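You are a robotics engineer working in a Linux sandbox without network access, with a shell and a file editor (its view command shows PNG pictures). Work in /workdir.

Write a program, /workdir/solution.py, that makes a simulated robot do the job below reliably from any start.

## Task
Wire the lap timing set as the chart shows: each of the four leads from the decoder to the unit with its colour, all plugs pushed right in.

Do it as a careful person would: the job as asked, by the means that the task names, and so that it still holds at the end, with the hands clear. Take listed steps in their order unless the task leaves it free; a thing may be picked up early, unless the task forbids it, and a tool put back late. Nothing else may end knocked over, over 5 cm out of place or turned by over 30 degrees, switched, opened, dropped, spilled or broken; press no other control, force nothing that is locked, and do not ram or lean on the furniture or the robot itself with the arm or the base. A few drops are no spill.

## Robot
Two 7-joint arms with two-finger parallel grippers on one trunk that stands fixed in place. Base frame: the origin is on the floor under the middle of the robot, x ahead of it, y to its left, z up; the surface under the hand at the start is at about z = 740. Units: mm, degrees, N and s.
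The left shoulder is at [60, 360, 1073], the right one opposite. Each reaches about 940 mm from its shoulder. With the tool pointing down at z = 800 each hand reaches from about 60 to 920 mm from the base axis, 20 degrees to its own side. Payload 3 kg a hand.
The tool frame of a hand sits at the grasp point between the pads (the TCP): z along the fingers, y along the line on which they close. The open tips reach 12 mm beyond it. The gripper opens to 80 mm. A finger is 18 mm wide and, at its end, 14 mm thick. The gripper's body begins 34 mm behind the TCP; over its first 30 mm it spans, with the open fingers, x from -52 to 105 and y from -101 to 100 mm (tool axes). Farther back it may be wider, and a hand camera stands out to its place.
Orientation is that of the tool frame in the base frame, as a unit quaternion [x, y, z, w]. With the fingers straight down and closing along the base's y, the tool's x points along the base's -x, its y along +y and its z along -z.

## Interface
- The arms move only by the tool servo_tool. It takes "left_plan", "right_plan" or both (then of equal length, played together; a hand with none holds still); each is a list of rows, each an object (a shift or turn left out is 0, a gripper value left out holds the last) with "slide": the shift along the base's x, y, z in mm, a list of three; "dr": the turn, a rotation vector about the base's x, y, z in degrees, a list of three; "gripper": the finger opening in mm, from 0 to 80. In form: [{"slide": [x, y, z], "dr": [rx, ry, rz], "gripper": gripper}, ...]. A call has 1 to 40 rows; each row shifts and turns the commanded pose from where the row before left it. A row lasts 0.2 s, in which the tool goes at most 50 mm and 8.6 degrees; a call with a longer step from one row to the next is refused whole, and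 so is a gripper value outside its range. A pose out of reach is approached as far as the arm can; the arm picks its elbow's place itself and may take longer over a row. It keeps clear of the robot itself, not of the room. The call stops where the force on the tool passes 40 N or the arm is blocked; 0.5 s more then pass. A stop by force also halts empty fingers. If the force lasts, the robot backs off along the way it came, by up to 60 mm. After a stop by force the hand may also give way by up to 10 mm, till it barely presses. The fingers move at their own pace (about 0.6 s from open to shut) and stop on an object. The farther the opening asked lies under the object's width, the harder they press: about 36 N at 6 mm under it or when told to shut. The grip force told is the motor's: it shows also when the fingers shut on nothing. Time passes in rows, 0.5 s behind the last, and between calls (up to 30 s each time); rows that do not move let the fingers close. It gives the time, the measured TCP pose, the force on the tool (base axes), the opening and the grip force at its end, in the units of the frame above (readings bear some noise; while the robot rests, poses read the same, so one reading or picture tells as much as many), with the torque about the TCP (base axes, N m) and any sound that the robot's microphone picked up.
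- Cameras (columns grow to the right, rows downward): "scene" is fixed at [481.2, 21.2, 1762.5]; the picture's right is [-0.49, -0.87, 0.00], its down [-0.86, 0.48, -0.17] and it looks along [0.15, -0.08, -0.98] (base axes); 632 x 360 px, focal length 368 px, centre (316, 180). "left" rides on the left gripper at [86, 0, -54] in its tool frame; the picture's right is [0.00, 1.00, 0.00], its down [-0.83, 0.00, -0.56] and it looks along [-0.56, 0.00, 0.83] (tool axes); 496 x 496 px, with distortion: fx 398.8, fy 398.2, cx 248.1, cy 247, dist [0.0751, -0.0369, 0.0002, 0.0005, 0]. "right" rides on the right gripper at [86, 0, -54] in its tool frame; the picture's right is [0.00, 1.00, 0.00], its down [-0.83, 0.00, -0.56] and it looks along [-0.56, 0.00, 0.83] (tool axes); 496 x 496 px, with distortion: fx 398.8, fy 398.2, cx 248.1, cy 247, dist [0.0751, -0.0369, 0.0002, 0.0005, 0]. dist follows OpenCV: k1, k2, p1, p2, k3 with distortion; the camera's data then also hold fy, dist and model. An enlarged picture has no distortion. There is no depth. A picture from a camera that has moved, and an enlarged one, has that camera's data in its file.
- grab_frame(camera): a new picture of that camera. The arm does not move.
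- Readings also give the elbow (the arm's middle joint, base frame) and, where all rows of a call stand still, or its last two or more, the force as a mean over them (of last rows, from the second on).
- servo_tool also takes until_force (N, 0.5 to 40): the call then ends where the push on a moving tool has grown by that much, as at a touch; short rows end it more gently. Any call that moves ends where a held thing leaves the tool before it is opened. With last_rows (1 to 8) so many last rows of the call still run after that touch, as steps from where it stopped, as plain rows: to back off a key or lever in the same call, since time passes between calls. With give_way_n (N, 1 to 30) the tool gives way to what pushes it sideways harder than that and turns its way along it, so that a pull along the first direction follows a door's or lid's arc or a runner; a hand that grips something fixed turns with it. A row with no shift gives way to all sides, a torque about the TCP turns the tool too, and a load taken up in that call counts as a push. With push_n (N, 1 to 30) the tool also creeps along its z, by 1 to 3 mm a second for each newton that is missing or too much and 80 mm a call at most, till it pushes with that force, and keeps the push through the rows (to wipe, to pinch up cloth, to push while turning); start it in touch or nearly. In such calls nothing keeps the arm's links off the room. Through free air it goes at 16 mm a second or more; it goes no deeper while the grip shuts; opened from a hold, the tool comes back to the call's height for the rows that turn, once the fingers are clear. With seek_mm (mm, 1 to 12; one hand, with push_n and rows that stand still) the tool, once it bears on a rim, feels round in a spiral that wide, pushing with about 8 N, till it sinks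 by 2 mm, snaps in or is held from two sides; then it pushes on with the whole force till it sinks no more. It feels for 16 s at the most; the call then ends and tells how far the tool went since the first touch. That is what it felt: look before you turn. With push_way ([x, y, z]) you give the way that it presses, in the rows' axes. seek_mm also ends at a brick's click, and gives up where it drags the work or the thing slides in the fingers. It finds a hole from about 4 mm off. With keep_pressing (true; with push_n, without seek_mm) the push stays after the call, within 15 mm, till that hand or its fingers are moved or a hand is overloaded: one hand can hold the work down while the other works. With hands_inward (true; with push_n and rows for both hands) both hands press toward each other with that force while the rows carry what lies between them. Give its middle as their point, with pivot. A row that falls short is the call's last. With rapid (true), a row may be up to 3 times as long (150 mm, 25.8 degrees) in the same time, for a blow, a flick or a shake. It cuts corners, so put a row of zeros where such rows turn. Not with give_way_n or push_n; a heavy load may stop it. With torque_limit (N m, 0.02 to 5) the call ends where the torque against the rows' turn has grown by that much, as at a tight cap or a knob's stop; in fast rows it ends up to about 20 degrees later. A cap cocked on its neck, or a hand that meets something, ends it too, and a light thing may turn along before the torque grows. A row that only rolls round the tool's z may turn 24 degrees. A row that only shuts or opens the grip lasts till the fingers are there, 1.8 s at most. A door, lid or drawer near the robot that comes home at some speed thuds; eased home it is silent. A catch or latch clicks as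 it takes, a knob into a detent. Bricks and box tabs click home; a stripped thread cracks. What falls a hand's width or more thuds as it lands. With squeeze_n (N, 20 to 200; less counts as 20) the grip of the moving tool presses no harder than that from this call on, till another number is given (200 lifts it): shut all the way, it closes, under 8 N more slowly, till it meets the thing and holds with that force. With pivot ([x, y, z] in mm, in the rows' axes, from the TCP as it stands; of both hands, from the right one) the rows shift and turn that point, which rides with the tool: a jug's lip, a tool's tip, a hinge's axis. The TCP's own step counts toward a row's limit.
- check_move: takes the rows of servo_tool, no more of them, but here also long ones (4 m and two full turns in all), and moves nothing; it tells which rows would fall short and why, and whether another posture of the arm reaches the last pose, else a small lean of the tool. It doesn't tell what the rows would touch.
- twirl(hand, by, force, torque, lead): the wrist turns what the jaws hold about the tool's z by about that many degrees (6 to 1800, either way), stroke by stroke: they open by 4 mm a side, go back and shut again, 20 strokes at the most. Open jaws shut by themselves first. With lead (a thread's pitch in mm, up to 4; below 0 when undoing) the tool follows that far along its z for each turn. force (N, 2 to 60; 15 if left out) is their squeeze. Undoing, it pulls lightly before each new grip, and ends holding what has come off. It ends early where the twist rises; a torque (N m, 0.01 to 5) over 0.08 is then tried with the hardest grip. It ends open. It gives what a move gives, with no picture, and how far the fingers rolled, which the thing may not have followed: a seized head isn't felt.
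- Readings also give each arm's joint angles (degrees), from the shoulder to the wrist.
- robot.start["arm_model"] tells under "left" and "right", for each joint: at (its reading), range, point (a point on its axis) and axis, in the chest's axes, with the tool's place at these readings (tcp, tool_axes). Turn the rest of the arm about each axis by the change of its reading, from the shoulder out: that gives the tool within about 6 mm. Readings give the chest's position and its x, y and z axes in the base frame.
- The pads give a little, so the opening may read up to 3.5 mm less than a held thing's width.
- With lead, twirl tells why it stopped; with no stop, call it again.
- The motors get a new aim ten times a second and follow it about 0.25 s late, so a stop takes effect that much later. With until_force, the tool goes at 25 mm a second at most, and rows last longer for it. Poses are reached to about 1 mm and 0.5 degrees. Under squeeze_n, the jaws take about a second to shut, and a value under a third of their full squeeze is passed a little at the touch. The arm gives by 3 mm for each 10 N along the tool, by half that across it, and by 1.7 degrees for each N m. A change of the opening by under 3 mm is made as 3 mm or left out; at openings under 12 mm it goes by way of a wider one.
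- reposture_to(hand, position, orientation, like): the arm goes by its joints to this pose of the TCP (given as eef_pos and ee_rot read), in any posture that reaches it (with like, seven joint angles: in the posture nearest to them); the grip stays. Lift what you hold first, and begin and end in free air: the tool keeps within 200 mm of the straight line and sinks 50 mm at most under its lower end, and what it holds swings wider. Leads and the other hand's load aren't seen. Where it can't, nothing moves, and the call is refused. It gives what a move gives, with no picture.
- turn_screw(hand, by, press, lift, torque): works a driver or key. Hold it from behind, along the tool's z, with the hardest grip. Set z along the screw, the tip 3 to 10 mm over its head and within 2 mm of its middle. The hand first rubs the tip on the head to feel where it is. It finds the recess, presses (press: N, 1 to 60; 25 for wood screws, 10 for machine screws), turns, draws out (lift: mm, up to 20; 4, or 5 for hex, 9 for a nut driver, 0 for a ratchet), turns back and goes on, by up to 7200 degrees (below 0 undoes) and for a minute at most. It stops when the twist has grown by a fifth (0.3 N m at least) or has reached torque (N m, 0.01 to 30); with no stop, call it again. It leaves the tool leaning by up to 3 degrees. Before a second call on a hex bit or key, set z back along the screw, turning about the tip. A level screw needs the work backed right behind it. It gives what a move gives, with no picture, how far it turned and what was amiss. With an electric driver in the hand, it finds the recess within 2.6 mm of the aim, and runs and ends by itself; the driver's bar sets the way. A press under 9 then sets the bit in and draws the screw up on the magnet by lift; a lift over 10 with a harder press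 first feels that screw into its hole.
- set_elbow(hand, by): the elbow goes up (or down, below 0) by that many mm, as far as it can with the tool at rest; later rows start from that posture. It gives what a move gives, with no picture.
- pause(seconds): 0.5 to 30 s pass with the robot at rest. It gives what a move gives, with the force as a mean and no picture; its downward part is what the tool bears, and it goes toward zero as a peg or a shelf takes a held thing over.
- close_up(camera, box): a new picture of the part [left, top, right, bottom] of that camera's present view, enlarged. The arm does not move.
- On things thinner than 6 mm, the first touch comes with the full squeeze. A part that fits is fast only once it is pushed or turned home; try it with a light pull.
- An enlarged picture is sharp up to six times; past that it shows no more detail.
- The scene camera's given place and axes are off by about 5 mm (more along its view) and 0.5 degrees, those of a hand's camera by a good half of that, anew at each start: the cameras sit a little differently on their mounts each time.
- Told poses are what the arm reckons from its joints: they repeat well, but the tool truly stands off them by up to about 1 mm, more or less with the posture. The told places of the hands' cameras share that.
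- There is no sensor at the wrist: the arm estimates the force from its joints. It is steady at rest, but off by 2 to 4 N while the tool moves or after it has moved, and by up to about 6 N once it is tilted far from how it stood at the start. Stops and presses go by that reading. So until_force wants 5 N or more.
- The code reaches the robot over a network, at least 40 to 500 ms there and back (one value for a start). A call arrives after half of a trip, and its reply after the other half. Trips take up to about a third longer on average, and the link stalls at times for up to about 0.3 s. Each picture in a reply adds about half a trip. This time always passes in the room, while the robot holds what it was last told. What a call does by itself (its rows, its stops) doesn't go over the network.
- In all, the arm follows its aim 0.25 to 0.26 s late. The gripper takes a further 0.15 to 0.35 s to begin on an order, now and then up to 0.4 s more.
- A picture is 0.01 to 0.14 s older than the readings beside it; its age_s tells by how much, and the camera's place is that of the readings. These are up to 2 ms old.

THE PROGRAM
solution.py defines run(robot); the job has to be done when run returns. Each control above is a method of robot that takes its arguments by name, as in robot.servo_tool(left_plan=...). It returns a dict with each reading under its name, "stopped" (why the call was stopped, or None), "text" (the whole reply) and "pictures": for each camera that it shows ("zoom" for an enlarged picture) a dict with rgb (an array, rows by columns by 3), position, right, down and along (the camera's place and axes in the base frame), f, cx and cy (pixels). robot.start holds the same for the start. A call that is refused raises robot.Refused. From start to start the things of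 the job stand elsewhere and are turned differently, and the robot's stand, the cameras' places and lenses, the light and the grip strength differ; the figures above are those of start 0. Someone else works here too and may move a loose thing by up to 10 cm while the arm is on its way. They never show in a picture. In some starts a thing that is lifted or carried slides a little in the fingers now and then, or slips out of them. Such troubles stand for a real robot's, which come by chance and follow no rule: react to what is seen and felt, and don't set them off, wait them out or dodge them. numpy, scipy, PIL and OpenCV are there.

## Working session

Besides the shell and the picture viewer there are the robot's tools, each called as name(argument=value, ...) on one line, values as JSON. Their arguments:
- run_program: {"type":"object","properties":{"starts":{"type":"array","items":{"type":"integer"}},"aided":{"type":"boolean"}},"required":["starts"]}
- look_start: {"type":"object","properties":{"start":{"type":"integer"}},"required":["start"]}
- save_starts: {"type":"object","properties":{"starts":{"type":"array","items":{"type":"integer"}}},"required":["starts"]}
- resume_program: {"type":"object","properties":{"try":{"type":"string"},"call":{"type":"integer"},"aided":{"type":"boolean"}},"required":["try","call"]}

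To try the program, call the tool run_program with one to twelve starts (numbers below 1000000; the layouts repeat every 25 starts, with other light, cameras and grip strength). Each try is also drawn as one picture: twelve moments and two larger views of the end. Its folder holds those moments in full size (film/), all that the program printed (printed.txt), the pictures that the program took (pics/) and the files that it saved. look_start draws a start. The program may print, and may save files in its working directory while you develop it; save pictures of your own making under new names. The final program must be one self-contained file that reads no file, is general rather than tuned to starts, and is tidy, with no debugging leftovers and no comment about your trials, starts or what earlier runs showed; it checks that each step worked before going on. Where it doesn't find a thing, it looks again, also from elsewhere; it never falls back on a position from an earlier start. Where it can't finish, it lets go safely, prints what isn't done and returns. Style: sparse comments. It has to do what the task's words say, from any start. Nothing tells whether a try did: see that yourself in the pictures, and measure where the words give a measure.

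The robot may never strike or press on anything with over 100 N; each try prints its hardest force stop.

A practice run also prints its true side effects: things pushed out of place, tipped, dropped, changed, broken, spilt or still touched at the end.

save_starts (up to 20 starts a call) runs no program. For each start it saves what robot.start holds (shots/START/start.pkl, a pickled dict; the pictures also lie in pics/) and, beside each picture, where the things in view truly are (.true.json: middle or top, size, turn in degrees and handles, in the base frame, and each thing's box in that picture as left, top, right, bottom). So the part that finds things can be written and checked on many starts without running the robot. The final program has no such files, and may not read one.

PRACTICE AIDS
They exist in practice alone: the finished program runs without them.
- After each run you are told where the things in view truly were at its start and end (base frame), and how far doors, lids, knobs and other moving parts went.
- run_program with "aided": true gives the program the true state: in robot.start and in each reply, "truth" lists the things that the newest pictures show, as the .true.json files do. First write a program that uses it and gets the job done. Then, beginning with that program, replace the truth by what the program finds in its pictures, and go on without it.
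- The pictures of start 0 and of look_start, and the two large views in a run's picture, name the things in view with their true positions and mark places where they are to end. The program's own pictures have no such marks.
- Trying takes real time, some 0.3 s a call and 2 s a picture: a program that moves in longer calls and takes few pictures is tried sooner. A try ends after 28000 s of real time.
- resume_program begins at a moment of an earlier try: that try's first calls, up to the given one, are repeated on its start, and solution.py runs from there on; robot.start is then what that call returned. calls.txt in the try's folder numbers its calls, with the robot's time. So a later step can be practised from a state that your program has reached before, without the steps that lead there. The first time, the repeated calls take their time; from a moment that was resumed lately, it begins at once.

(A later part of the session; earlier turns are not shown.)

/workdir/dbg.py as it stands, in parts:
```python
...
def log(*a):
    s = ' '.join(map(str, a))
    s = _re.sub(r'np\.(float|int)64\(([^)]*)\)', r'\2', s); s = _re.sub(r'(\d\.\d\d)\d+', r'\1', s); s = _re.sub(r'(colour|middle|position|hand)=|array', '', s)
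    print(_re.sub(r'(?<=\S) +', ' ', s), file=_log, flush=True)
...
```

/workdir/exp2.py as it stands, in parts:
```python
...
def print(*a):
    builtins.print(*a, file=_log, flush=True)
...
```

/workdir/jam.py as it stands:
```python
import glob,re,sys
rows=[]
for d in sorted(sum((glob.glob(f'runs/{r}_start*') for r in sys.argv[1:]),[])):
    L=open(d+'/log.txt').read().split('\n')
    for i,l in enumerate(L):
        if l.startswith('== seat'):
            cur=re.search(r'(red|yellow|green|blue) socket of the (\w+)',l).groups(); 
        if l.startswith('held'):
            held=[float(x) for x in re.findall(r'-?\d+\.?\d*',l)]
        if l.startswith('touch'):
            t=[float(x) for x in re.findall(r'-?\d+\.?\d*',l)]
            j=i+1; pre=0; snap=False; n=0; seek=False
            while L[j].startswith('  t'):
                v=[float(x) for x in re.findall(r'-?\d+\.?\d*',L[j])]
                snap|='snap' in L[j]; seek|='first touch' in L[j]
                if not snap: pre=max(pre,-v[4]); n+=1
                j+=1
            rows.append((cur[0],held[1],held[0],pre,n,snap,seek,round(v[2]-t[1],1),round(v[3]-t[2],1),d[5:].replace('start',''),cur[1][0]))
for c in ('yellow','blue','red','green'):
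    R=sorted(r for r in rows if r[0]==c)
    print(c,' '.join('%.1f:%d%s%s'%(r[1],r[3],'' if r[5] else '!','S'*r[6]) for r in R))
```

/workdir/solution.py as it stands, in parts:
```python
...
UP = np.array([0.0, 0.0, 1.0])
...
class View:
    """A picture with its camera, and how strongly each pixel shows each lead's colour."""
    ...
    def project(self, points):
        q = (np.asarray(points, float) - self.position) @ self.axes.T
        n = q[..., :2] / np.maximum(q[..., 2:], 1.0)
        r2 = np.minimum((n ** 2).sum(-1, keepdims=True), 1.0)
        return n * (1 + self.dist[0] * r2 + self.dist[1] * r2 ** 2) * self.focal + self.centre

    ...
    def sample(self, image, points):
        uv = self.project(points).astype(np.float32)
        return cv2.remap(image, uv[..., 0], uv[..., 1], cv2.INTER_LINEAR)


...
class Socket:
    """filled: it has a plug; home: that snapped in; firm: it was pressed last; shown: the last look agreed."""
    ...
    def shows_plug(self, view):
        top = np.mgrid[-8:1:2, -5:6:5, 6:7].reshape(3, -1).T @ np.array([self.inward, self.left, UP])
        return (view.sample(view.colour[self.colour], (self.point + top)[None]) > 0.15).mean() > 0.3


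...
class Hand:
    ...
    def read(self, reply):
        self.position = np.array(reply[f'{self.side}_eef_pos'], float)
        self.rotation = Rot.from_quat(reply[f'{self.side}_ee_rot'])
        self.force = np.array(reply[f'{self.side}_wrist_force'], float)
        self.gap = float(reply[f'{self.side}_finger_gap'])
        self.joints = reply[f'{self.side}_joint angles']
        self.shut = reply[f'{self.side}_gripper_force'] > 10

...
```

run_program(starts=[227,232,233,234,235,236,237,238,239,240,241,242])

```text
start 227: the program ran to its end; ended at 507 s after 276 calls; force stops 0; side effects: none; picture: runs/024_start227/film.png
truly, at the start (base frame, mm): red lead middle [530.0, -178.0, 743.0]; red plug middle [614.0, -94.0, 746.0], turned -62.0 degrees; red plug middle [647.0, -156.0, 746.0], turned -62.0 degrees; yellow lead middle [574.0, 126.0, 743.0]; yellow plug middle [684.0, 175.0, 746.0], turned -83.0 degrees; yellow plug middle [693.0, 105.0, 746.0], turned -83.0 degrees; blue lead middle [561.0, -55.0, 743.0]; blue plug middle [654.0, 21.0, 746.0], turned -68.0 degrees; blue plug middle [681.0, -43.0, 746.0], turned -68.0 degrees; green lead middle [602.0, -403.0, 743.0]; green plug middle [711.0, -359.0, 746.0], turned -85.0 degrees; green plug middle [717.0, -428.0, 746.0], turned -85.0 degrees
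truly, at the end (base frame, mm): red lead middle [654.0, 33.0, 764.0]; red plug middle [752.0, 150.0, 780.0], turned -90.0 degrees; red plug middle [752.0, -85.0, 780.0], turned -90.0 degrees; yellow lead middle [641.0, 1.0, 759.0]; yellow plug middle [754.0, 50.0, 780.0], turned -90.0 degrees; yellow plug middle [754.0, -45.0, 780.0], turned -90.0 degrees; blue lead middle [641.0, -219.0, 761.0]; blue plug middle [754.0, -165.0, 780.0], turned -90.0 degrees; blue plug middle [754.0, -270.0, 780.0], turned -90.0 degrees; green lead middle [658.0, -250.0, 760.0]; green plug middle [752.0, -125.0, 780.0], turned -90.0 degrees; green plug middle [752.0, -375.0, 780.0], turned -90.0 degrees
Trying again: the plug did not enter the blue socket of the unit.
All four leads are wired and pushed home.

start 232: the program ran to its end; ended at 472 s after 236 calls; force stops 0; side effects: none; picture: runs/024_start232/film.png
truly, at the start (base frame, mm): red lead middle [594.0, 32.0, 743.0]; red plug middle [712.0, 45.0, 746.0], turned -101.0 degrees; red plug middle [699.0, -24.0, 746.0], turned -101.0 degrees; yellow lead middle [493.0, 259.0, 743.0]; yellow plug middle [608.0, 296.0, 746.0], turned -89.0 degrees; yellow plug middle [609.0, 226.0, 746.0], turned -89.0 degrees; blue lead middle [571.0, 184.0, 743.0]; blue plug middle [693.0, 205.0, 746.0], turned -103.0 degrees; blue plug middle [677.0, 137.0, 746.0], turned -103.0 degrees; green lead middle [554.0, -104.0, 743.0]; green plug middle [666.0, -141.0, 746.0], turned -126.0 degrees; green plug middle [625.0, -198.0, 746.0], turned -126.0 degrees
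truly, at the end (base frame, mm): red lead middle [654.0, 183.0, 765.0]; red plug middle [752.0, 300.0, 780.0], turned -90.0 degrees; red plug middle [752.0, 65.0, 780.0], turned -90.0 degrees; yellow lead middle [641.0, 155.0, 759.0]; yellow plug middle [754.0, 200.0, 780.0], turned -90.0 degrees; yellow plug middle [754.0, 105.0, 780.0], turned -90.0 degrees; blue lead middle [642.0, -78.0, 760.0]; blue plug middle [754.0, -14.0, 780.0], turned -90.0 degrees; blue plug middle [754.0, -120.0, 780.0], turned -90.0 degrees; green lead middle [658.0, -100.0, 760.0]; green plug middle [752.0, 25.0, 780.0], turned -90.0 degrees; green plug middle [752.0, -224.0, 780.0], turned -90.0 degrees
All four leads are wired and pushed home.

start 233: the program ran to its end; ended at 454 s after 244 calls; force stops 0; side effects: none; picture: runs/024_start233/film.png
truly, at the start (base frame, mm): red lead middle [535.0, -91.0, 743.0]; red plug middle [646.0, -49.0, 746.0], turned -86.0 degrees; red plug middle [650.0, -119.0, 746.0], turned -86.0 degrees; yellow lead middle [504.0, 258.0, 743.0]; yellow plug middle [620.0, 224.0, 746.0], turned -123.0 degrees; yellow plug middle [582.0, 166.0, 747.0], turned -123.0 degrees; blue lead middle [599.0, 157.0, 743.0]; blue plug middle [715.0, 126.0, 746.0], turned -122.0 degrees; blue plug middle [678.0, 67.0, 746.0], turned -122.0 degrees; green lead middle [553.0, -250.0, 743.0]; green plug middle [662.0, -205.0, 746.0], turned -85.0 degrees; green plug middle [668.0, -275.0, 746.0], turned -85.0 degrees
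truly, at the end (base frame, mm): red lead middle [655.0, 133.0, 760.0]; red plug middle [752.0, 250.0, 780.0], turned -90.0 degrees; red plug middle [752.0, 15.0, 780.0], turned -90.0 degrees; yellow lead middle [641.0, 101.0, 760.0]; yellow plug middle [754.0, 150.0, 780.0], turned -90.0 degrees; yellow plug middle [754.0, 55.0, 780.0], turned -89.0 degrees; blue lead middle [641.0, -119.0, 760.0]; blue plug middle [754.0, -65.0, 780.0], turned -90.0 degrees; blue plug middle [754.0, -170.0, 780.0], turned -90.0 degrees; green lead middle [658.0, -150.0, 760.0]; green plug middle [752.0, -25.0, 780.0], turned -90.0 degrees; green plug middle [752.0, -275.0, 780.0], turned -90.0 degrees
All four leads are wired and pushed home.

start 234: the program ran to its end; ended at 378 s after 234 calls; force stops 0; side effects: none; picture: runs/024_start234/film.png
truly, at the start (base frame, mm): red lead middle [600.0, -78.0, 743.0]; red plug middle [707.0, -25.0, 746.0], turned -81.0 degrees; red plug middle [718.0, -95.0, 746.0], turned -81.0 degrees; yellow lead middle [583.0, 273.0, 743.0]; yellow plug middle [704.0, 273.0, 746.0], turned -107.0 degrees; yellow plug middle [683.0, 206.0, 746.0], turned -107.0 degrees; blue lead middle [597.0, 150.0, 743.0]; blue plug middle [715.0, 127.0, 746.0], turned -118.0 degrees; blue plug middle [683.0, 66.0, 746.0], turned -118.0 degrees; green lead middle [521.0, -234.0, 743.0]; green plug middle [634.0, -199.0, 746.0], turned -90.0 degrees; green plug middle [635.0, -269.0, 746.0], turned -90.0 degrees; wiring chart middle [950.0, -5.0, 926.0], turned -90.0 degrees
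truly, at the end (base frame, mm): red lead middle [654.0, 133.0, 765.0]; red plug middle [752.0, 250.0, 780.0], turned -90.0 degrees; red plug middle [752.0, 15.0, 780.0], turned -90.0 degrees; yellow lead middle [641.0, 101.0, 759.0]; yellow plug middle [754.0, 150.0, 780.0], turned -90.0 degrees; yellow plug middle [754.0, 55.0, 780.0], turned -90.0 degrees; blue lead middle [641.0, -118.0, 760.0]; blue plug middle [754.0, -65.0, 780.0], turned -90.0 degrees; blue plug middle [754.0, -170.0, 780.0], turned -90.0 degrees; green lead middle [658.0, -150.0, 760.0]; green plug middle [752.0, -25.0, 780.0], turned -90.0 degrees; green plug middle [752.0, -274.0, 780.0], turned -90.0 degrees
All four leads are wired and pushed home.

start 235: the program ran to its end; ended at 394 s after 235 calls; force stops 0; side effects: none; picture: runs/024_start235/film.png
truly, at the start (base frame, mm): red lead middle [590.0, -92.0, 743.0]; red plug middle [702.0, -53.0, 746.0], turned -88.0 degrees; red plug middle [705.0, -123.0, 746.0], turned -88.0 degrees; yellow lead middle [488.0, 226.0, 743.0]; yellow plug middle [605.0, 257.0, 746.0], turned -92.0 degrees; yellow plug middle [602.0, 187.0, 746.0], turned -92.0 degrees; blue lead middle [528.0, 19.0, 743.0]; blue plug middle [623.0, 93.0, 746.0], turned -69.0 degrees; blue plug middle [648.0, 28.0, 746.0], turned -69.0 degrees; green lead middle [593.0, -209.0, 743.0]; green plug middle [701.0, -159.0, 746.0], turned -82.0 degrees; green plug middle [710.0, -229.0, 746.0], turned -82.0 degrees; wiring chart middle [950.0, 45.0, 926.0], turned -90.0 degrees
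truly, at the end (base frame, mm): red lead middle [654.0, 183.0, 765.0]; red plug middle [752.0, 300.0, 780.0], turned -90.0 degrees; red plug middle [752.0, 65.0, 780.0], turned -90.0 degrees; yellow lead middle [641.0, 155.0, 759.0]; yellow plug middle [754.0, 200.0, 780.0], turned -90.0 degrees; yellow plug middle [754.0, 105.0, 780.0], turned -90.0 degrees; blue lead middle [641.0, -68.0, 760.0]; blue plug middle [754.0, -14.0, 780.0], turned -90.0 degrees; blue plug middle [754.0, -120.0, 780.0], turned -90.0 degrees; green lead middle [658.0, -100.0, 760.0]; green plug middle [752.0, 25.0, 780.0], turned -90.0 degrees; green plug middle [752.0, -225.0, 780.0], turned -90.0 degrees
All four leads are wired and pushed home.

start 236: the program ran to its end; ended at 494 s after 273 calls; force stops 0; side effects: none; picture: runs/024_start236/film.png
truly, at the start (base frame, mm): red lead middle [578.0, -24.0, 743.0]; red plug middle [689.0, 9.0, 746.0], turned -90.0 degrees; red plug middle [693.0, -60.0, 746.0], turned -92.0 degrees; yellow lead middle [450.0, 247.0, 743.0]; yellow plug middle [568.0, 274.0, 746.0], turned -94.0 degrees; yellow plug middle [563.0, 204.0, 746.0], turned -94.0 degrees; blue lead middle [531.0, 59.0, 745.0]; blue plug middle [647.0, 127.0, 746.0], turned -69.0 degrees; blue plug middle [632.0, 62.0, 746.0], turned -63.0 degrees; green lead middle [496.0, -20.0, 744.0]; green plug middle [612.0, -41.0, 746.0], turned -115.0 degrees; green plug middle [580.0, -104.0, 746.0], turned -119.0 degrees
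truly, at the end (base frame, mm): red lead middle [654.0, 182.0, 764.0]; red plug middle [752.0, 300.0, 780.0], turned -90.0 degrees; red plug middle [752.0, 65.0, 780.0], turned -90.0 degrees; yellow lead middle [641.0, 154.0, 759.0]; yellow plug middle [754.0, 200.0, 780.0], turned -90.0 degrees; yellow plug middle [754.0, 105.0, 780.0], turned -90.0 degrees; blue lead middle [641.0, -68.0, 760.0]; blue plug middle [754.0, -14.0, 780.0], turned -90.0 degrees; blue plug middle [754.0, -120.0, 780.0], turned -90.0 degrees; green lead middle [658.0, -100.0, 760.0]; green plug middle [752.0, 25.0, 780.0], turned -90.0 degrees; green plug middle [752.0, -225.0, 780.0], turned -90.0 degrees
All four leads are wired and pushed home.

start 237: the program ran to its end; ended at 512 s after 281 calls; force stops 0; side effects: none; picture: runs/024_start237/film.png
truly, at the start (base frame, mm): red lead middle [569.0, -95.0, 743.0]; red plug middle [679.0, -55.0, 746.0], turned -85.0 degrees; red plug middle [685.0, -125.0, 746.0], turned -85.0 degrees; yellow lead middle [549.0, 156.0, 745.0]; yellow plug middle [646.0, 229.0, 746.0], turned -70.0 degrees; yellow plug middle [670.0, 162.0, 747.0], turned -69.0 degrees; blue lead middle [555.0, 126.0, 743.0]; blue plug middle [679.0, 111.0, 746.0], turned -112.0 degrees; blue plug middle [640.0, 48.0, 746.0], turned -109.0 degrees; green lead middle [457.0, -152.0, 743.0]; green plug middle [576.0, -150.0, 746.0], turned -106.0 degrees; green plug middle [557.0, -217.0, 746.0], turned -106.0 degrees
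truly, at the end (base frame, mm): red lead middle [654.0, 134.0, 765.0]; red plug middle [752.0, 250.0, 780.0], turned -90.0 degrees; red plug middle [752.0, 15.0, 780.0], turned -90.0 degrees; yellow lead middle [641.0, 105.0, 759.0]; yellow plug middle [754.0, 150.0, 780.0], turned -90.0 degrees; yellow plug middle [754.0, 55.0, 780.0], turned -90.0 degrees; blue lead middle [641.0, -118.0, 760.0]; blue plug middle [754.0, -65.0, 780.0], turned -90.0 degrees; blue plug middle [753.0, -170.0, 780.0], turned -90.0 degrees; green lead middle [658.0, -150.0, 759.0]; green plug middle [751.0, -25.0, 779.0], turned -90.0 degrees; green plug middle [752.0, -275.0, 780.0], turned -90.0 degrees
Trying again: the plug did not enter the yellow socket of the unit.
Trying again: stopped in row 7 (left hand): the held thing left the tool; the commanded pose is now the measured one.
All four leads are wired and pushed home.

start 238: the program ran to its end; ended at 402 s after 231 calls; force stops 0; side effects: none; picture: runs/024_start238/film.png
truly, at the start (base frame, mm): red lead middle [540.0, -67.0, 743.0]; red plug middle [623.0, 8.0, 746.0], turned -73.0 degrees; red plug middle [665.0, -54.0, 746.0], turned -67.0 degrees; yellow lead middle [467.0, 287.0, 743.0]; yellow plug middle [588.0, 279.0, 746.0], turned -110.0 degrees; yellow plug middle [564.0, 214.0, 746.0], turned -110.0 degrees; blue lead middle [586.0, 75.0, 743.0]; blue plug middle [666.0, 165.0, 746.0], turned -59.0 degrees; blue plug middle [702.0, 105.0, 746.0], turned -59.0 degrees; green lead middle [520.0, -112.0, 744.0]; green plug middle [639.0, -116.0, 747.0], turned -108.0 degrees; green plug middle [615.0, -179.0, 746.0], turned -109.0 degrees
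truly, at the end (base frame, mm): red lead middle [655.0, 183.0, 759.0]; red plug middle [752.0, 300.0, 780.0], turned -90.0 degrees; red plug middle [751.0, 65.0, 779.0], turned -90.0 degrees; yellow lead middle [641.0, 151.0, 760.0]; yellow plug middle [754.0, 200.0, 780.0], turned -90.0 degrees; yellow plug middle [754.0, 105.0, 780.0], turned -90.0 degrees; blue lead middle [641.0, -68.0, 760.0]; blue plug middle [754.0, -14.0, 780.0], turned -90.0 degrees; blue plug middle [754.0, -120.0, 780.0], turned -90.0 degrees; green lead middle [658.0, -100.0, 760.0]; green plug middle [752.0, 25.0, 780.0], turned -90.0 degrees; green plug middle [752.0, -225.0, 780.0], turned -90.0 degrees
All four leads are wired and pushed home.

start 239: the program ran to its end; ended at 396 s after 229 calls; force stops 0; side effects: none; picture: runs/024_start239/film.png
truly, at the start (base frame, mm): red lead middle [558.0, 5.0, 743.0]; red plug middle [677.0, -2.0, 746.0], turned -111.0 degrees; red plug middle [653.0, -67.0, 746.0], turned -111.0 degrees; yellow lead middle [543.0, 210.0, 743.0]; yellow plug middle [657.0, 249.0, 746.0], turned -88.0 degrees; yellow plug middle [660.0, 179.0, 746.0], turned -88.0 degrees; blue lead middle [593.0, 95.0, 743.0]; blue plug middle [708.0, 130.0, 746.0], turned -90.0 degrees; blue plug middle [708.0, 60.0, 746.0], turned -90.0 degrees; green lead middle [542.0, -157.0, 743.0]; green plug middle [660.0, -140.0, 746.0], turned -99.0 degrees; green plug middle [648.0, -209.0, 746.0], turned -99.0 degrees
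truly, at the end (base frame, mm): red lead middle [654.0, 133.0, 765.0]; red plug middle [752.0, 250.0, 780.0], turned -90.0 degrees; red plug middle [752.0, 15.0, 780.0], turned -90.0 degrees; yellow lead middle [641.0, 101.0, 759.0]; yellow plug middle [754.0, 150.0, 780.0], turned -90.0 degrees; yellow plug middle [754.0, 55.0, 780.0], turned -90.0 degrees; blue lead middle [641.0, -119.0, 760.0]; blue plug middle [754.0, -65.0, 780.0], turned -90.0 degrees; blue plug middle [754.0, -170.0, 780.0], turned -90.0 degrees; green lead middle [658.0, -150.0, 760.0]; green plug middle [752.0, -25.0, 780.0], turned -90.0 degrees; green plug middle [752.0, -275.0, 780.0], turned -90.0 degrees
All four leads are wired and pushed home.

start 240: the program ran to its end; ended at 375 s after 229 calls; force stops 0; side effects: none; picture: runs/024_start240/film.png
truly, at the start (base frame, mm): red lead middle [578.0, -53.0, 743.0]; red plug middle [697.0, -48.0, 746.0], turned -104.0 degrees; red plug middle [680.0, -115.0, 746.0], turned -104.0 degrees; yellow lead middle [505.0, 259.0, 743.0]; yellow plug middle [624.0, 277.0, 746.0], turned -99.0 degrees; yellow plug middle [614.0, 208.0, 746.0], turned -99.0 degrees; blue lead middle [551.0, 106.0, 743.0]; blue plug middle [668.0, 79.0, 746.0], turned -120.0 degrees; blue plug middle [633.0, 18.0, 746.0], turned -120.0 degrees; green lead middle [604.0, -341.0, 743.0]; green plug middle [676.0, -247.0, 746.0], turned -54.0 degrees; green plug middle [716.0, -304.0, 746.0], turned -54.0 degrees
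truly, at the end (base frame, mm): red lead middle [654.0, 133.0, 765.0]; red plug middle [752.0, 250.0, 780.0], turned -90.0 degrees; red plug middle [752.0, 15.0, 780.0], turned -90.0 degrees; yellow lead middle [641.0, 101.0, 759.0]; yellow plug middle [754.0, 150.0, 780.0], turned -90.0 degrees; yellow plug middle [754.0, 55.0, 780.0], turned -90.0 degrees; blue lead middle [641.0, -118.0, 760.0]; blue plug middle [754.0, -65.0, 780.0], turned -90.0 degrees; blue plug middle [754.0, -170.0, 780.0], turned -90.0 degrees; green lead middle [658.0, -150.0, 760.0]; green plug middle [752.0, -25.0, 780.0], turned -90.0 degrees; green plug middle [752.0, -275.0, 780.0], turned -90.0 degrees
All four leads are wired and pushed home.

start 241: the program ran to its end; ended at 438 s after 238 calls; force stops 0; side effects: none; picture: runs/024_start241/film.png
truly, at the start (base frame, mm): red lead middle [592.0, 23.0, 743.0]; red plug middle [695.0, 82.0, 746.0], turned -77.0 degrees; red plug middle [710.0, 14.0, 746.0], turned -77.0 degrees; yellow lead middle [529.0, 397.0, 743.0]; yellow plug middle [649.0, 380.0, 746.0], turned -115.0 degrees; yellow plug middle [619.0, 317.0, 746.0], turned -115.0 degrees; blue lead middle [596.0, 240.0, 743.0]; blue plug middle [716.0, 229.0, 746.0], turned -113.0 degrees; blue plug middle [689.0, 164.0, 746.0], turned -113.0 degrees; green lead middle [569.0, -77.0, 743.0]; green plug middle [685.0, -55.0, 746.0], turned -96.0 degrees; green plug middle [678.0, -124.0, 746.0], turned -96.0 degrees; wiring chart middle [954.0, 93.0, 926.0], turned -91.0 degrees
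truly, at the end (base frame, mm): red lead middle [654.0, 233.0, 765.0]; red plug middle [752.0, 350.0, 780.0], turned -90.0 degrees; red plug middle [752.0, 115.0, 780.0], turned -90.0 degrees; yellow lead middle [641.0, 201.0, 759.0]; yellow plug middle [754.0, 250.0, 780.0], turned -90.0 degrees; yellow plug middle [754.0, 155.0, 780.0], turned -90.0 degrees; blue lead middle [641.0, -19.0, 760.0]; blue plug middle [754.0, 35.0, 780.0], turned -90.0 degrees; blue plug middle [754.0, -70.0, 780.0], turned -90.0 degrees; green lead middle [658.0, -50.0, 760.0]; green plug middle [751.0, 75.0, 780.0], turned -90.0 degrees; green plug middle [752.0, -175.0, 780.0], turned -90.0 degrees
All four leads are wired and pushed home.

start 242: the program ran to its end; ended at 456 s after 268 calls; force stops 0; side effects: none; picture: runs/024_start242/film.png
truly, at the start (base frame, mm): red lead middle [594.0, -131.0, 743.0]; red plug middle [688.0, -62.0, 746.0], turned -69.0 degrees; red plug middle [714.0, -127.0, 746.0], turned -69.0 degrees; yellow lead middle [561.0, 283.0, 743.0]; yellow plug middle [681.0, 301.0, 746.0], turned -99.0 degrees; yellow plug middle [670.0, 231.0, 746.0], turned -99.0 degrees; blue lead middle [542.0, 59.0, 743.0]; blue plug middle [661.0, 75.0, 746.0], turned -99.0 degrees; blue plug middle [650.0, 6.0, 746.0], turned -99.0 degrees; green lead middle [491.0, -278.0, 743.0]; green plug middle [569.0, -189.0, 746.0], turned -58.0 degrees; green plug middle [605.0, -249.0, 746.0], turned -58.0 degrees
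truly, at the end (base frame, mm): red lead middle [654.0, 134.0, 765.0]; red plug middle [752.0, 250.0, 780.0], turned -90.0 degrees; red plug middle [752.0, 15.0, 780.0], turned -90.0 degrees; yellow lead middle [641.0, 104.0, 759.0]; yellow plug middle [754.0, 150.0, 780.0], turned -90.0 degrees; yellow plug middle [754.0, 55.0, 780.0], turned -90.0 degrees; blue lead middle [641.0, -119.0, 760.0]; blue plug middle [754.0, -65.0, 780.0], turned -90.0 degrees; blue plug middle [754.0, -170.0, 780.0], turned -90.0 degrees; green lead middle [658.0, -150.0, 760.0]; green plug middle [752.0, -25.0, 780.0], turned -90.0 degrees; green plug middle [752.0, -275.0, 780.0], turned -90.0 degrees
Not done: red socket of the decoder
```

```bash
cd /workdir; python rep.py 024; python jam.py 024; F() { sed -e 's/ j \[[^]]*\] ely [0-9]*//' | cut -c1-170; }; awk '/== seat.*red socket of the decoder/{f=1} f{print; n++} n>48{exit}' runs/024_start242/log.txt | F | grep -v ' 0\.[012] $' | cut -c1-200; ls runs/024_start237 | head -30
```

```text
227: tb Y Y R R G rg G rb B{nosnap}[the plug did not enter the blue socket of the] B rb B pg pb pb pg pr py py pr => All four lea
232: tb Y Y rr R R G G B B pg pb pb pg pr py py pr => All four lea
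233: tr G G ty^ rb B B R R Y Y pg pb pb pg pr py py pr => All four lea
234: tr G G rb B B Y Y R R pg pb pb pg pr py py pr => All four lea
235: tb Y Y rr R R G G B B pg pb pb pg pr py py pr => All four lea
236: tb Y Y tg^ tb tb^ rr R R G G B B pg pb pb pg pr py py pr => All four lea
237: tr^ G G{nosnap} B B Y Y[the plug did not enter the yellow socket of t] Y R rr rr R[stopped in row 7 (left hand): the held thing ] rr R pg pb pb pg pr py py pr => All four lea
238: tb R R{nosnap} Y Y{nosnap} G G B B pg pb pb pg pr py py pr => All four lea
239: tr G G rb B B Y Y R R pg pb pb pg pr py py pr => All four lea
240: tr G G B B Y Y R R pg pb pb pg pr py py pr => All four lea
241: tr G G rb B B Y Y R R pg pb pb pg pr py py pr => All four lea
242: tb Y Y rr R R pr pr pr pr G G B B pg pb pb pg py py pr => Not done: re
yellow -0.7:13 -0.6:13 -0.4:13 -0.4:9 -0.3:17 -0.2:10 -0.2:11 -0.2:16 -0.1:13 -0.0:14 -0.0:11 0.0:15 0.1:14 0.1:14 0.1:13 0.3:12 0.3:16 0.3:14 0.4:15 0.5:14 0.7:14 2.2:15 4.0:22!S 4.0:0
blue -0.9:7 -0.9:10 -0.8:11 -0.5:15 -0.5:15 -0.3:10 -0.3:15 -0.2:16 -0.0:5 0.0:5 0.0:6 0.0:8 0.0:9 0.0:10 0.0:10 0.0:13 0.0:13 0.0:14 0.0:15 0.0:15 0.0:15 0.0:18 0.0:26!S 0.3:12 1.0:10
red -1.4:14 -1.4:8 -1.3:11 -1.1:11 -0.3:20! -0.3:6 -0.1:10 -0.1:9 0.0:0 0.0:14 0.0:8 0.3:13 0.5:12 0.5:8 0.9:15 1.0:16 1.2:6 1.3:9 1.4:12 1.6:10 1.7:9 1.9:8 2.6:11 3.4:10
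green -6.0:20! -3.0:14 -1.4:9 -1.0:15 -0.7:10 -0.7:14 -0.7:15 -0.3:8 -0.2:15 -0.1:11 -0.1:9 -0.0:10 -0.0:10 0.0:17 0.0:8 0.1:10 0.2:14 0.3:16 0.3:14 0.3:9 0.3:11 0.7:10 1.6:7 10.1:7
== seat Plug('red', ([642.9, -4.5, 746.5]), yaw=-61.19, roll=0.0, misfit=0.04) red socket of the decoder [765.4 17.2 780. ] left
seen Plug('red', ([642.6, -7.5, 746.5]), yaw=-61.62, roll=0.0, misfit=0.03)
grasp Grasp(left, ([639.3, -1.4, 756.4]), yaw=-61.62, tilt=24.0, gap=27.0, cost=0.35)
  t155.5 l [639.8 -0.7 756.5] F [-2.1 -0.9 0.7] g 15.1 38.2 
  t159.3 l [719. 16.4 777.7] F [ 0.2 -1.6 1.7] g 14.9 38.7 
fit [ 3.2 0.2 -0.4 -1.4] 0.06
held 0.29 -1.39 socket [ 0. -2.4 -0.2] 0.99
  t160.6 l [728.8 14.5 789.4] F [ 0.4 -0.6 -0.6] g 14.9 37.8 
touch at [734.9 14.7 789.2]
  t162.3 l [738.5 14.6 789.4] F [-8. -0.2 1.8] g 14.9 38.2 
  t163.3 l [743.3 14.5 789.5] F [-10.6 0.3 4.2] g 14.9 38.1 ['heard: snap']
  t164.3 l [744.1 14.6 789.6] F [-23.2 1.3 4.7] g 14.9 38.1 
depth 9.21 home True
  t165.1 l [744. 14.7 789.5] F [-11. -1.5 2.4] g 14.9 38.1 
scene 6 g -- (568,-186,31,0.03) (605,-246,30,0.03) L372 u | b -- (515,81,3,0.03) (561,53,21,0.04) L372 u
== press red socket of the decoder left
  t181.9 l [742.1 14.8 788.6] F [-1.3 -1.3 2.7] g 15.1 38.0 
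  t183.1 l [742.2 14.6 788.7] F [-27.5 4.7 8.2] g 14.9 37.9 
  t183.9 l [742.2 14.7 788.6] F [-10.8 0.6 4.4] g 14.9 38.2 
scene 7 g -- (568,-187,31,0.03) (605,-246,30,0.03) L372 u | b -- (514,81,3,0.03) (560,53,20,0.04) L372 u
== press red socket of the decoder left
  t200.5 l [743. 14.3 788.6] F [-2.7 -0.7 0.7] g 14.9 38.2 
  t201.8 l [743.2 14.1 788.7] F [-23.5 4.3 5.2] g 14.9 38.2 
  t202.6 l [743.2 14.2 788.8] F [-28.7 4.3 5.3] g 14.9 38.3 
  t203.4 l [743.2 14.2 788.7] F [-13.3 0.8 1.3] g 14.9 38.1 
scene 8 g -- (568,-186,31,0.03) (605,-245,30,0.04) L368 u | b -- (514,81,4,0.04) (561,53,20,0.03) L372 u
== press red socket of the decoder left
  t220.3 l [742. 15. 788.5] F [-1.8 -2.2 1.4] g 14.9 37.5 
  t221.5 l [742.2 14.6 788.6] F [-24.2 3.8 6.2] g 14.9 37.8 
  t222.3 l [742.2 14.7 788.5] F [-14.3 0.5 3.9] g 14.9 38.4 
calls.txt
film
film.png
log.txt
map00.png
map01.png
map02.png
map03.png
map04.png
map05.png
map06.png
map07.png
map08.png
map09.png
map10.png
map11.png
map12.png
map13.png
map14.png
map15.png
pics
printed.txt
solution.py
survey00.pkl
survey01.pkl
survey02.pkl
survey03.pkl
survey04.pkl
survey05.pkl
survey06.pkl
```

```bash
cd /workdir; cat > /tmp/t.py <<'E'
import numpy as np, pickle, sys
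src=open('/workdir/solution.py').read().split('import time as _time')[0]
exec(src)
def load(f):
    d=pickle.load(open(f,'rb'))
    V=[]
    for p,pos,axes,g in d['views']:
        p=dict(p,rgb=cv2.imdecode(p['rgb'],1)); V.append(View(p,pos,axes,g))
    S=[Socket(*s) for s in d['sockets']]
    return V,S
if __name__=='__main__':
    T=[]
    for n in (6,12):
        V,S=load(f'/workdir/runs/024_start242/survey{n:02d}.pkl')
        for v in V[:2]:
            s=[s for s in S if s.colour=='red' and s.on_decoder][0]
            top = np.mgrid[-8:1:2, -5:6:5, 6:7].reshape(3, -1).T @ np.array([s.inward, s.left, UP])
            uv=v.project(s.point+top); c=uv.mean(0).astype(int)
            print(n,v.position.round(),s.point,s.shows_plug(v),v.sample(v.colour['red'],(s.point+top)[None]).round(2))
            im=np.uint8(np.clip(v.rgb,0,255))[c[1]-25:c[1]+25,c[0]-35:c[0]+35]
            im=cv2.resize(im,None,fx=5,fy=5,interpolation=cv2.INTER_NEAREST)
            for u in uv: cv2.circle(im,tuple(((u-c+[35.5,25.5])*5).astype(int).tolist()),1,(0,255,255),-1)
            T.append(im[...,::-1])
    cv2.imwrite('/workdir/v/a.png',np.hstack(T))
E
cp /tmp/t.py ld.py; python ld.py
```

```text
6 [ 442.  180. 1237.] [765.39848363  14.85072345 779.75364273] False [[0. 0. 0. 0. 0. 0. 0. 0. 0. 0. 0. 0. 0. 0. 0.]]
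6 [ 441. -194. 1240.] [765.39848363  14.85072345 779.75364273] False [[0. 0. 0. 0. 0. 0. 0. 0. 0. 0. 0. 0. 0. 0. 0.]]
12 [ 438.  180. 1236.] [765.39848363  14.85072345 779.75364273] False [[0. 0. 0. 0. 0. 0. 0. 0. 0. 0. 0. 0. 0. 0. 0.]]
12 [ 443. -194. 1240.] [765.39848363  14.85072345 779.75364273] False [[0. 0. 0. 0. 0. 0. 0. 0. 0. 0. 0. 0. 0. 0. 0.]]
```

View /workdir/v/a.png

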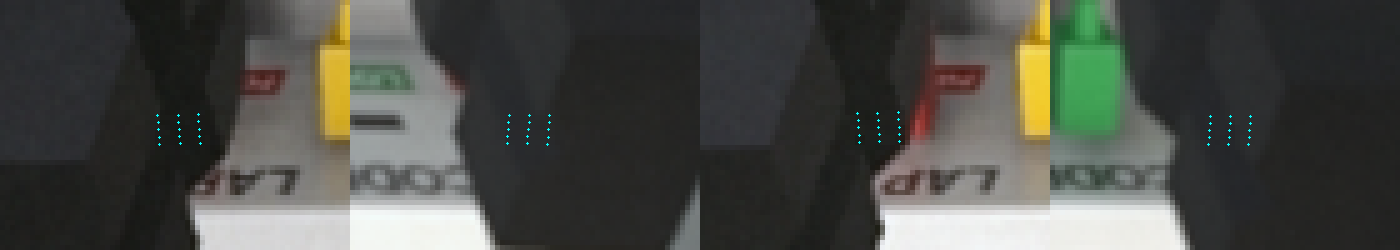

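```bash
cd /workdir; F() { sed -e 's/ j \[[^]]*\] ely [0-9]*//' | cut -c1-150; }; for p in "237 green" "238 red"; do set -- $p; echo $p; grep -B7 -A3 -m1 'home False' runs/024_start$1/log.txt | F; grep -A9 "== press $2 socket of the decoder" runs/024_start$1/log.txt | F | tail -6; done; grep -c pop runs/024_start*/log.txt | grep -v ':0'; echo 227; grep -B14 -m1 'home False' runs/024_start227/log.txt | F
```

```text
237 green
held -0.81 -5.95 socket [0. 1.4 0.5] 0.99
  t93.1 r [726.8 -24.7 790.3] F [ 1.9 1.1 -0.5] g 15.1 37.8 
  t94.0 r [727.9 -24.4 790.1] F [1.8 1.9 1.2] g 15.1 37.8 
touch at [733.5 -24.5 790.1]
  t95.6 r [738. -24.6 787.1] F [-5.1 0.1 -3.9] g 15.1 37.9 
  t96.6 r [739.7 -24.5 787.4] F [-17.3 -1.8 1. ] g 15.1 38.6 
  t97.4 r [740.1 -24.5 787.4] F [-20.3 -1.5 2.6] g 15.1 38.1 
depth 6.59 home False
  t98.8 r [744.2 -24.6 787.7] F [2.8 2.5 1.5] g 15.1 37.6 ['heard: snap', "stopped in row 1 (right hand): the force on the tool changed by as much as 
  t99.8 r [744.4 -24.5 788.7] F [1.6 0.8 0.7] g 25.1 0.1 
  t103.8 l [ 499.7 185.1 1149.9] F [ 1.5 0.5 -0.6] g 79.9 0.1 
  t455.9 r [740.5 -25.2 789.2] F [1.7 0.9 2.4] g 15.1 37.7 
  t457.1 r [741.1 -24.3 789.4] F [-20.4 -3.5 6.2] g 15.1 38.1 
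  t457.9 r [741. -24.4 789.3] F [-9.4 -1.1 4. ] g 15.1 38.0 
  t459.3 r [741. -24.4 789.5] F [1.5 1.2 1.8] g 25.1 0.1 
== press red socket of the decoder left
  t463.4 l [740.4 14.1 849.9] F [-2.7 -1.5 2.7] g 25.1 0.0 
238 red
  t84.4 l [718.9 63.3 777.5] F [ 0.4 2.7 -1.1] g 15.3 23.5 
fit [ 1.2 0.2 -0.4 -0.3] 0.06
held -0.14 -0.34 socket [ 0. 0.6 -0.3] 0.99
  t85.7 l [729.5 64.3 789.7] F [ 2.6 2.3 -1.4] g 15.3 22.7 
touch at [735.4 63.9 789.3]
  t87.3 l [739.3 64. 788.6] F [-7.7 3.5 -1.2] g 15.3 22.9 
  t88.3 l [741.1 63.8 789. ] F [-20.2 4.9 2.3] g 15.3 23.0 
depth 5.73 home False
  t89.1 l [744.7 63.9 789.1] F [-12.1 3.3 1.3] g 15.3 23.2 ['heard: snap']
  t90.1 l [744.9 63.8 789.2] F [-23. 4.9 3.1] g 15.3 23.3 
  t90.9 l [744.8 63.9 789.1] F [-8.8 1.6 -0.3] g 15.3 23.0 
  t354.5 l [742.4 64. 788.2] F [-0.3 0.4 0.1] g 15.2 22.7 
  t355.7 l [742.6 63.8 788.4] F [-20.8 4.6 4.5] g 15.2 22.6 
  t356.5 l [742.7 63.8 788.5] F [-27.3 6.1 6. ] g 15.2 22.4 
  t357.3 l [742.6 63.9 788.3] F [-9.1 3.2 2.4] g 15.2 22.8 
  t359.2 l [742.5 63.9 788.3] F [ 0.8 0.8 -0.3] g 25.2 0.0 
== press yellow socket of the decoder left
227
  t270.0 r [536. -6. 756.6] F [-1.3 -1. 1.8] g 27.2 0.1 
  t271.1 r [536.1 -6. 756.7] F [-1.4 -1.1 1.9] g 15.3 26.5 
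  t275.6 r [ 714.6 -271.5 779.3] F [-2.5 -1. 0.4] g 15.3 25.9 
fit [-5.8 0.4 2.1 6. ] 0.15
held 0.0 0.0 socket [-0. -0.1 1.9] 0.80
  t277.2 r [ 725.4 -270.7 791.4] F [-3.2 1.5 -0.7] g 15.3 25.8 
  t278.1 r [ 725.5 -270.9 791. ] F [-3.4 -2.2 1.7] g 15.3 25.8 
  t279.0 r [ 725.3 -270.6 792.2] F [-1.3 -1.7 2.6] g 15.3 26.5 
touch at [ 731.5 -271.2 792. ]
  t280.6 r [ 730.6 -270.7 790.6] F [-23. -1.2 1.3] g 15.3 25.2 
  t281.5 r [ 731.3 -270.5 788.8] F [-26.4 -1.5 0.6] g 15.3 25.6 
  t282.4 r [ 731. -270.9 791.4] F [-4.6 -2.3 -2.9] g 15.3 26.2 
  t299.5 r [ 732.2 -262.5 793.5] F [-11.6 -2.6 1. ] g 15.3 26.3 ['the right tool went since the first touch: [1.2, 8.5, 1.9]']
  t300.6 r [ 732.5 -262.3 793.3] F [-25. -3.6 3.4] g 15.3 26.1 
depth 0.99 home False
```

```bash
cd /workdir; python - <<'E'
import glob,re
for d in sorted(sum((glob.glob(f'runs/{r}_start*') for r in ('020','022','024')),[])):
    L=open(d+'/log.txt').read().split('\n'); o=[];z=[]
    for i,l in enumerate(L):
        if l.startswith('== seat'): cur=re.search(r'(red|yellow|green|blue) socket of the (\w+)',l).groups()
        if l.startswith('held'):
            h=[float(x) for x in re.findall(r'-?\d+\.?\d*',l)]
            if cur==('blue','unit'): o.append('z%.1f c%.2f'%(h[4],h[5]))
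            elif cur[1]=='unit' or cur[0]=='blue': z.append(h[4])
    print(d[-3:],o,z,end=' | ')
E
echo; grep -n -i 'close_up' runs/024_start227/calls.txt | cut -c1-120; ls runs/024_start227/pics | grep zoom | grep png
```

```text
109 ['z0.1 c0.98'] [0.0, -0.1, -0.2, 0.3] | 110 ['z0.1 c0.98'] [-0.4, -0.3, -0.2, 0.4, -0.0] | 111 ['z-0.7 c0.92'] [-0.1, -0.8, -0.5, -0.2] | 114 ['z0.2 c0.99'] [0.4, -0.1, -0.2, -0.2] | 115 ['z-0.4 c0.76'] [-0.1, -0.6, -0.2, -0.4] | 116 ['z0.1 c0.99'] [0.3, -0.4, -0.3, 0.4, -0.2] | 117 ['z-0.3 c0.73'] [0.0, -0.2, -0.2, -0.7] | 118 ['z0.1 c0.79', 'z-0.1 c0.99'] [-0.0, 0.4, 0.1, 0.2] | 119 ['z-0.1 c0.99'] [-0.2, -0.5, -0.6, -0.2] | 122 ['z0.1 c0.76'] [0.0, -0.2, -0.2, 0.0] | 123 ['z-0.4 c0.99'] [0.1, -0.3, -0.0, -0.3] | 124 ['z-0.4 c0.92'] [-0.3, 0.2, -0.1, -0.3] | 120 ['z-0.8 c0.98'] [0.5, 0.3, -0.5, -1.2] | 121 ['z0.0 c0.97'] [0.1, -0.2, 0.4, -0.2] | 123 ['z-0.1 c0.99'] [0.1, -0.1, -0.1, -0.3, -0.4] | 124 ['z-0.2 c0.93'] [0.0, -0.2, -0.1, -0.6] | 225 ['z-0.3 c0.99'] [-0.5, 0.2, 0.2, 0.3] | 226 ['z-0.4 c0.99'] [-0.3, -0.4, 0.3, 0.5] | 227 ['z1.0 c0.74'] [1.4, 0.3, 0.3, 0.0, 0.5] | 228 ['z0.2 c0.99'] [-0.3, -0.5, 0.1, 0.1] | 229 ['z0.4 c0.99'] [0.2, 0.5, -0.1, -0.1] | 230 ['z-0.4 c0.98'] [-0.2, 0.0, -0.2, -0.1] | 231 ['z-0.2 c0.98'] [-0.6, -0.4, -0.1, -0.2] | 232 ['z-0.1 c0.99'] [1.2, 1.2, -0.0, -0.0] | 227 ['z1.9 c0.80', 'z-1.0 c0.79'] [0.2, 0.3, 0.6, 0.9] | 232 ['z0.2 c0.99'] [1.4, 1.3, -0.2, 0.1] | 233 ['z0.7 c0.99'] [0.6, -0.0, -0.0, -0.1] | 234 ['z0.4 c0.99'] [0.0, -1.0, -0.6, -0.6] | 235 ['z-0.3 c0.99'] [-0.6, 0.1, 0.1, -0.4] | 236 ['z0.8 c0.99'] [0.2, -0.1, 0.8, 1.0] | 237 ['z0.2 c0.83'] [0.2, -1.3, -0.6, -0.3, -0.7] | 238 ['z0.0 c0.98'] [-0.3, -0.1, 0.1, -0.0] | 239 ['z0.0 c0.99'] [-0.0, 0.8, 1.0, 0.6] | 240 ['z-0.4 c0.77'] [-0.1, -0.2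, -1.1, -0.8] | 241 ['z0.2 c0.98'] [-0.5, 0.1, 0.3, 0.1] | 242 ['z0.0 c0.99'] [-0.4, -0.4, -0.3, -0.2] | 
24:24 51.4 s close_up
42:42 83.0 s close_up
61:61 114.9 s close_up
78:78 145.4 s close_up
95:95 172.5 s close_up
122:122 221.6 s close_up
151:151 275.8 s close_up
173:173 324.7 s close_up
203:203 381.5 s close_up
031_zoom.png
054_zoom.png
078_zoom.png
099_zoom.png
119_zoom.png
150_zoom.png
183_zoom.png
207_zoom.png
240_zoom.png
```

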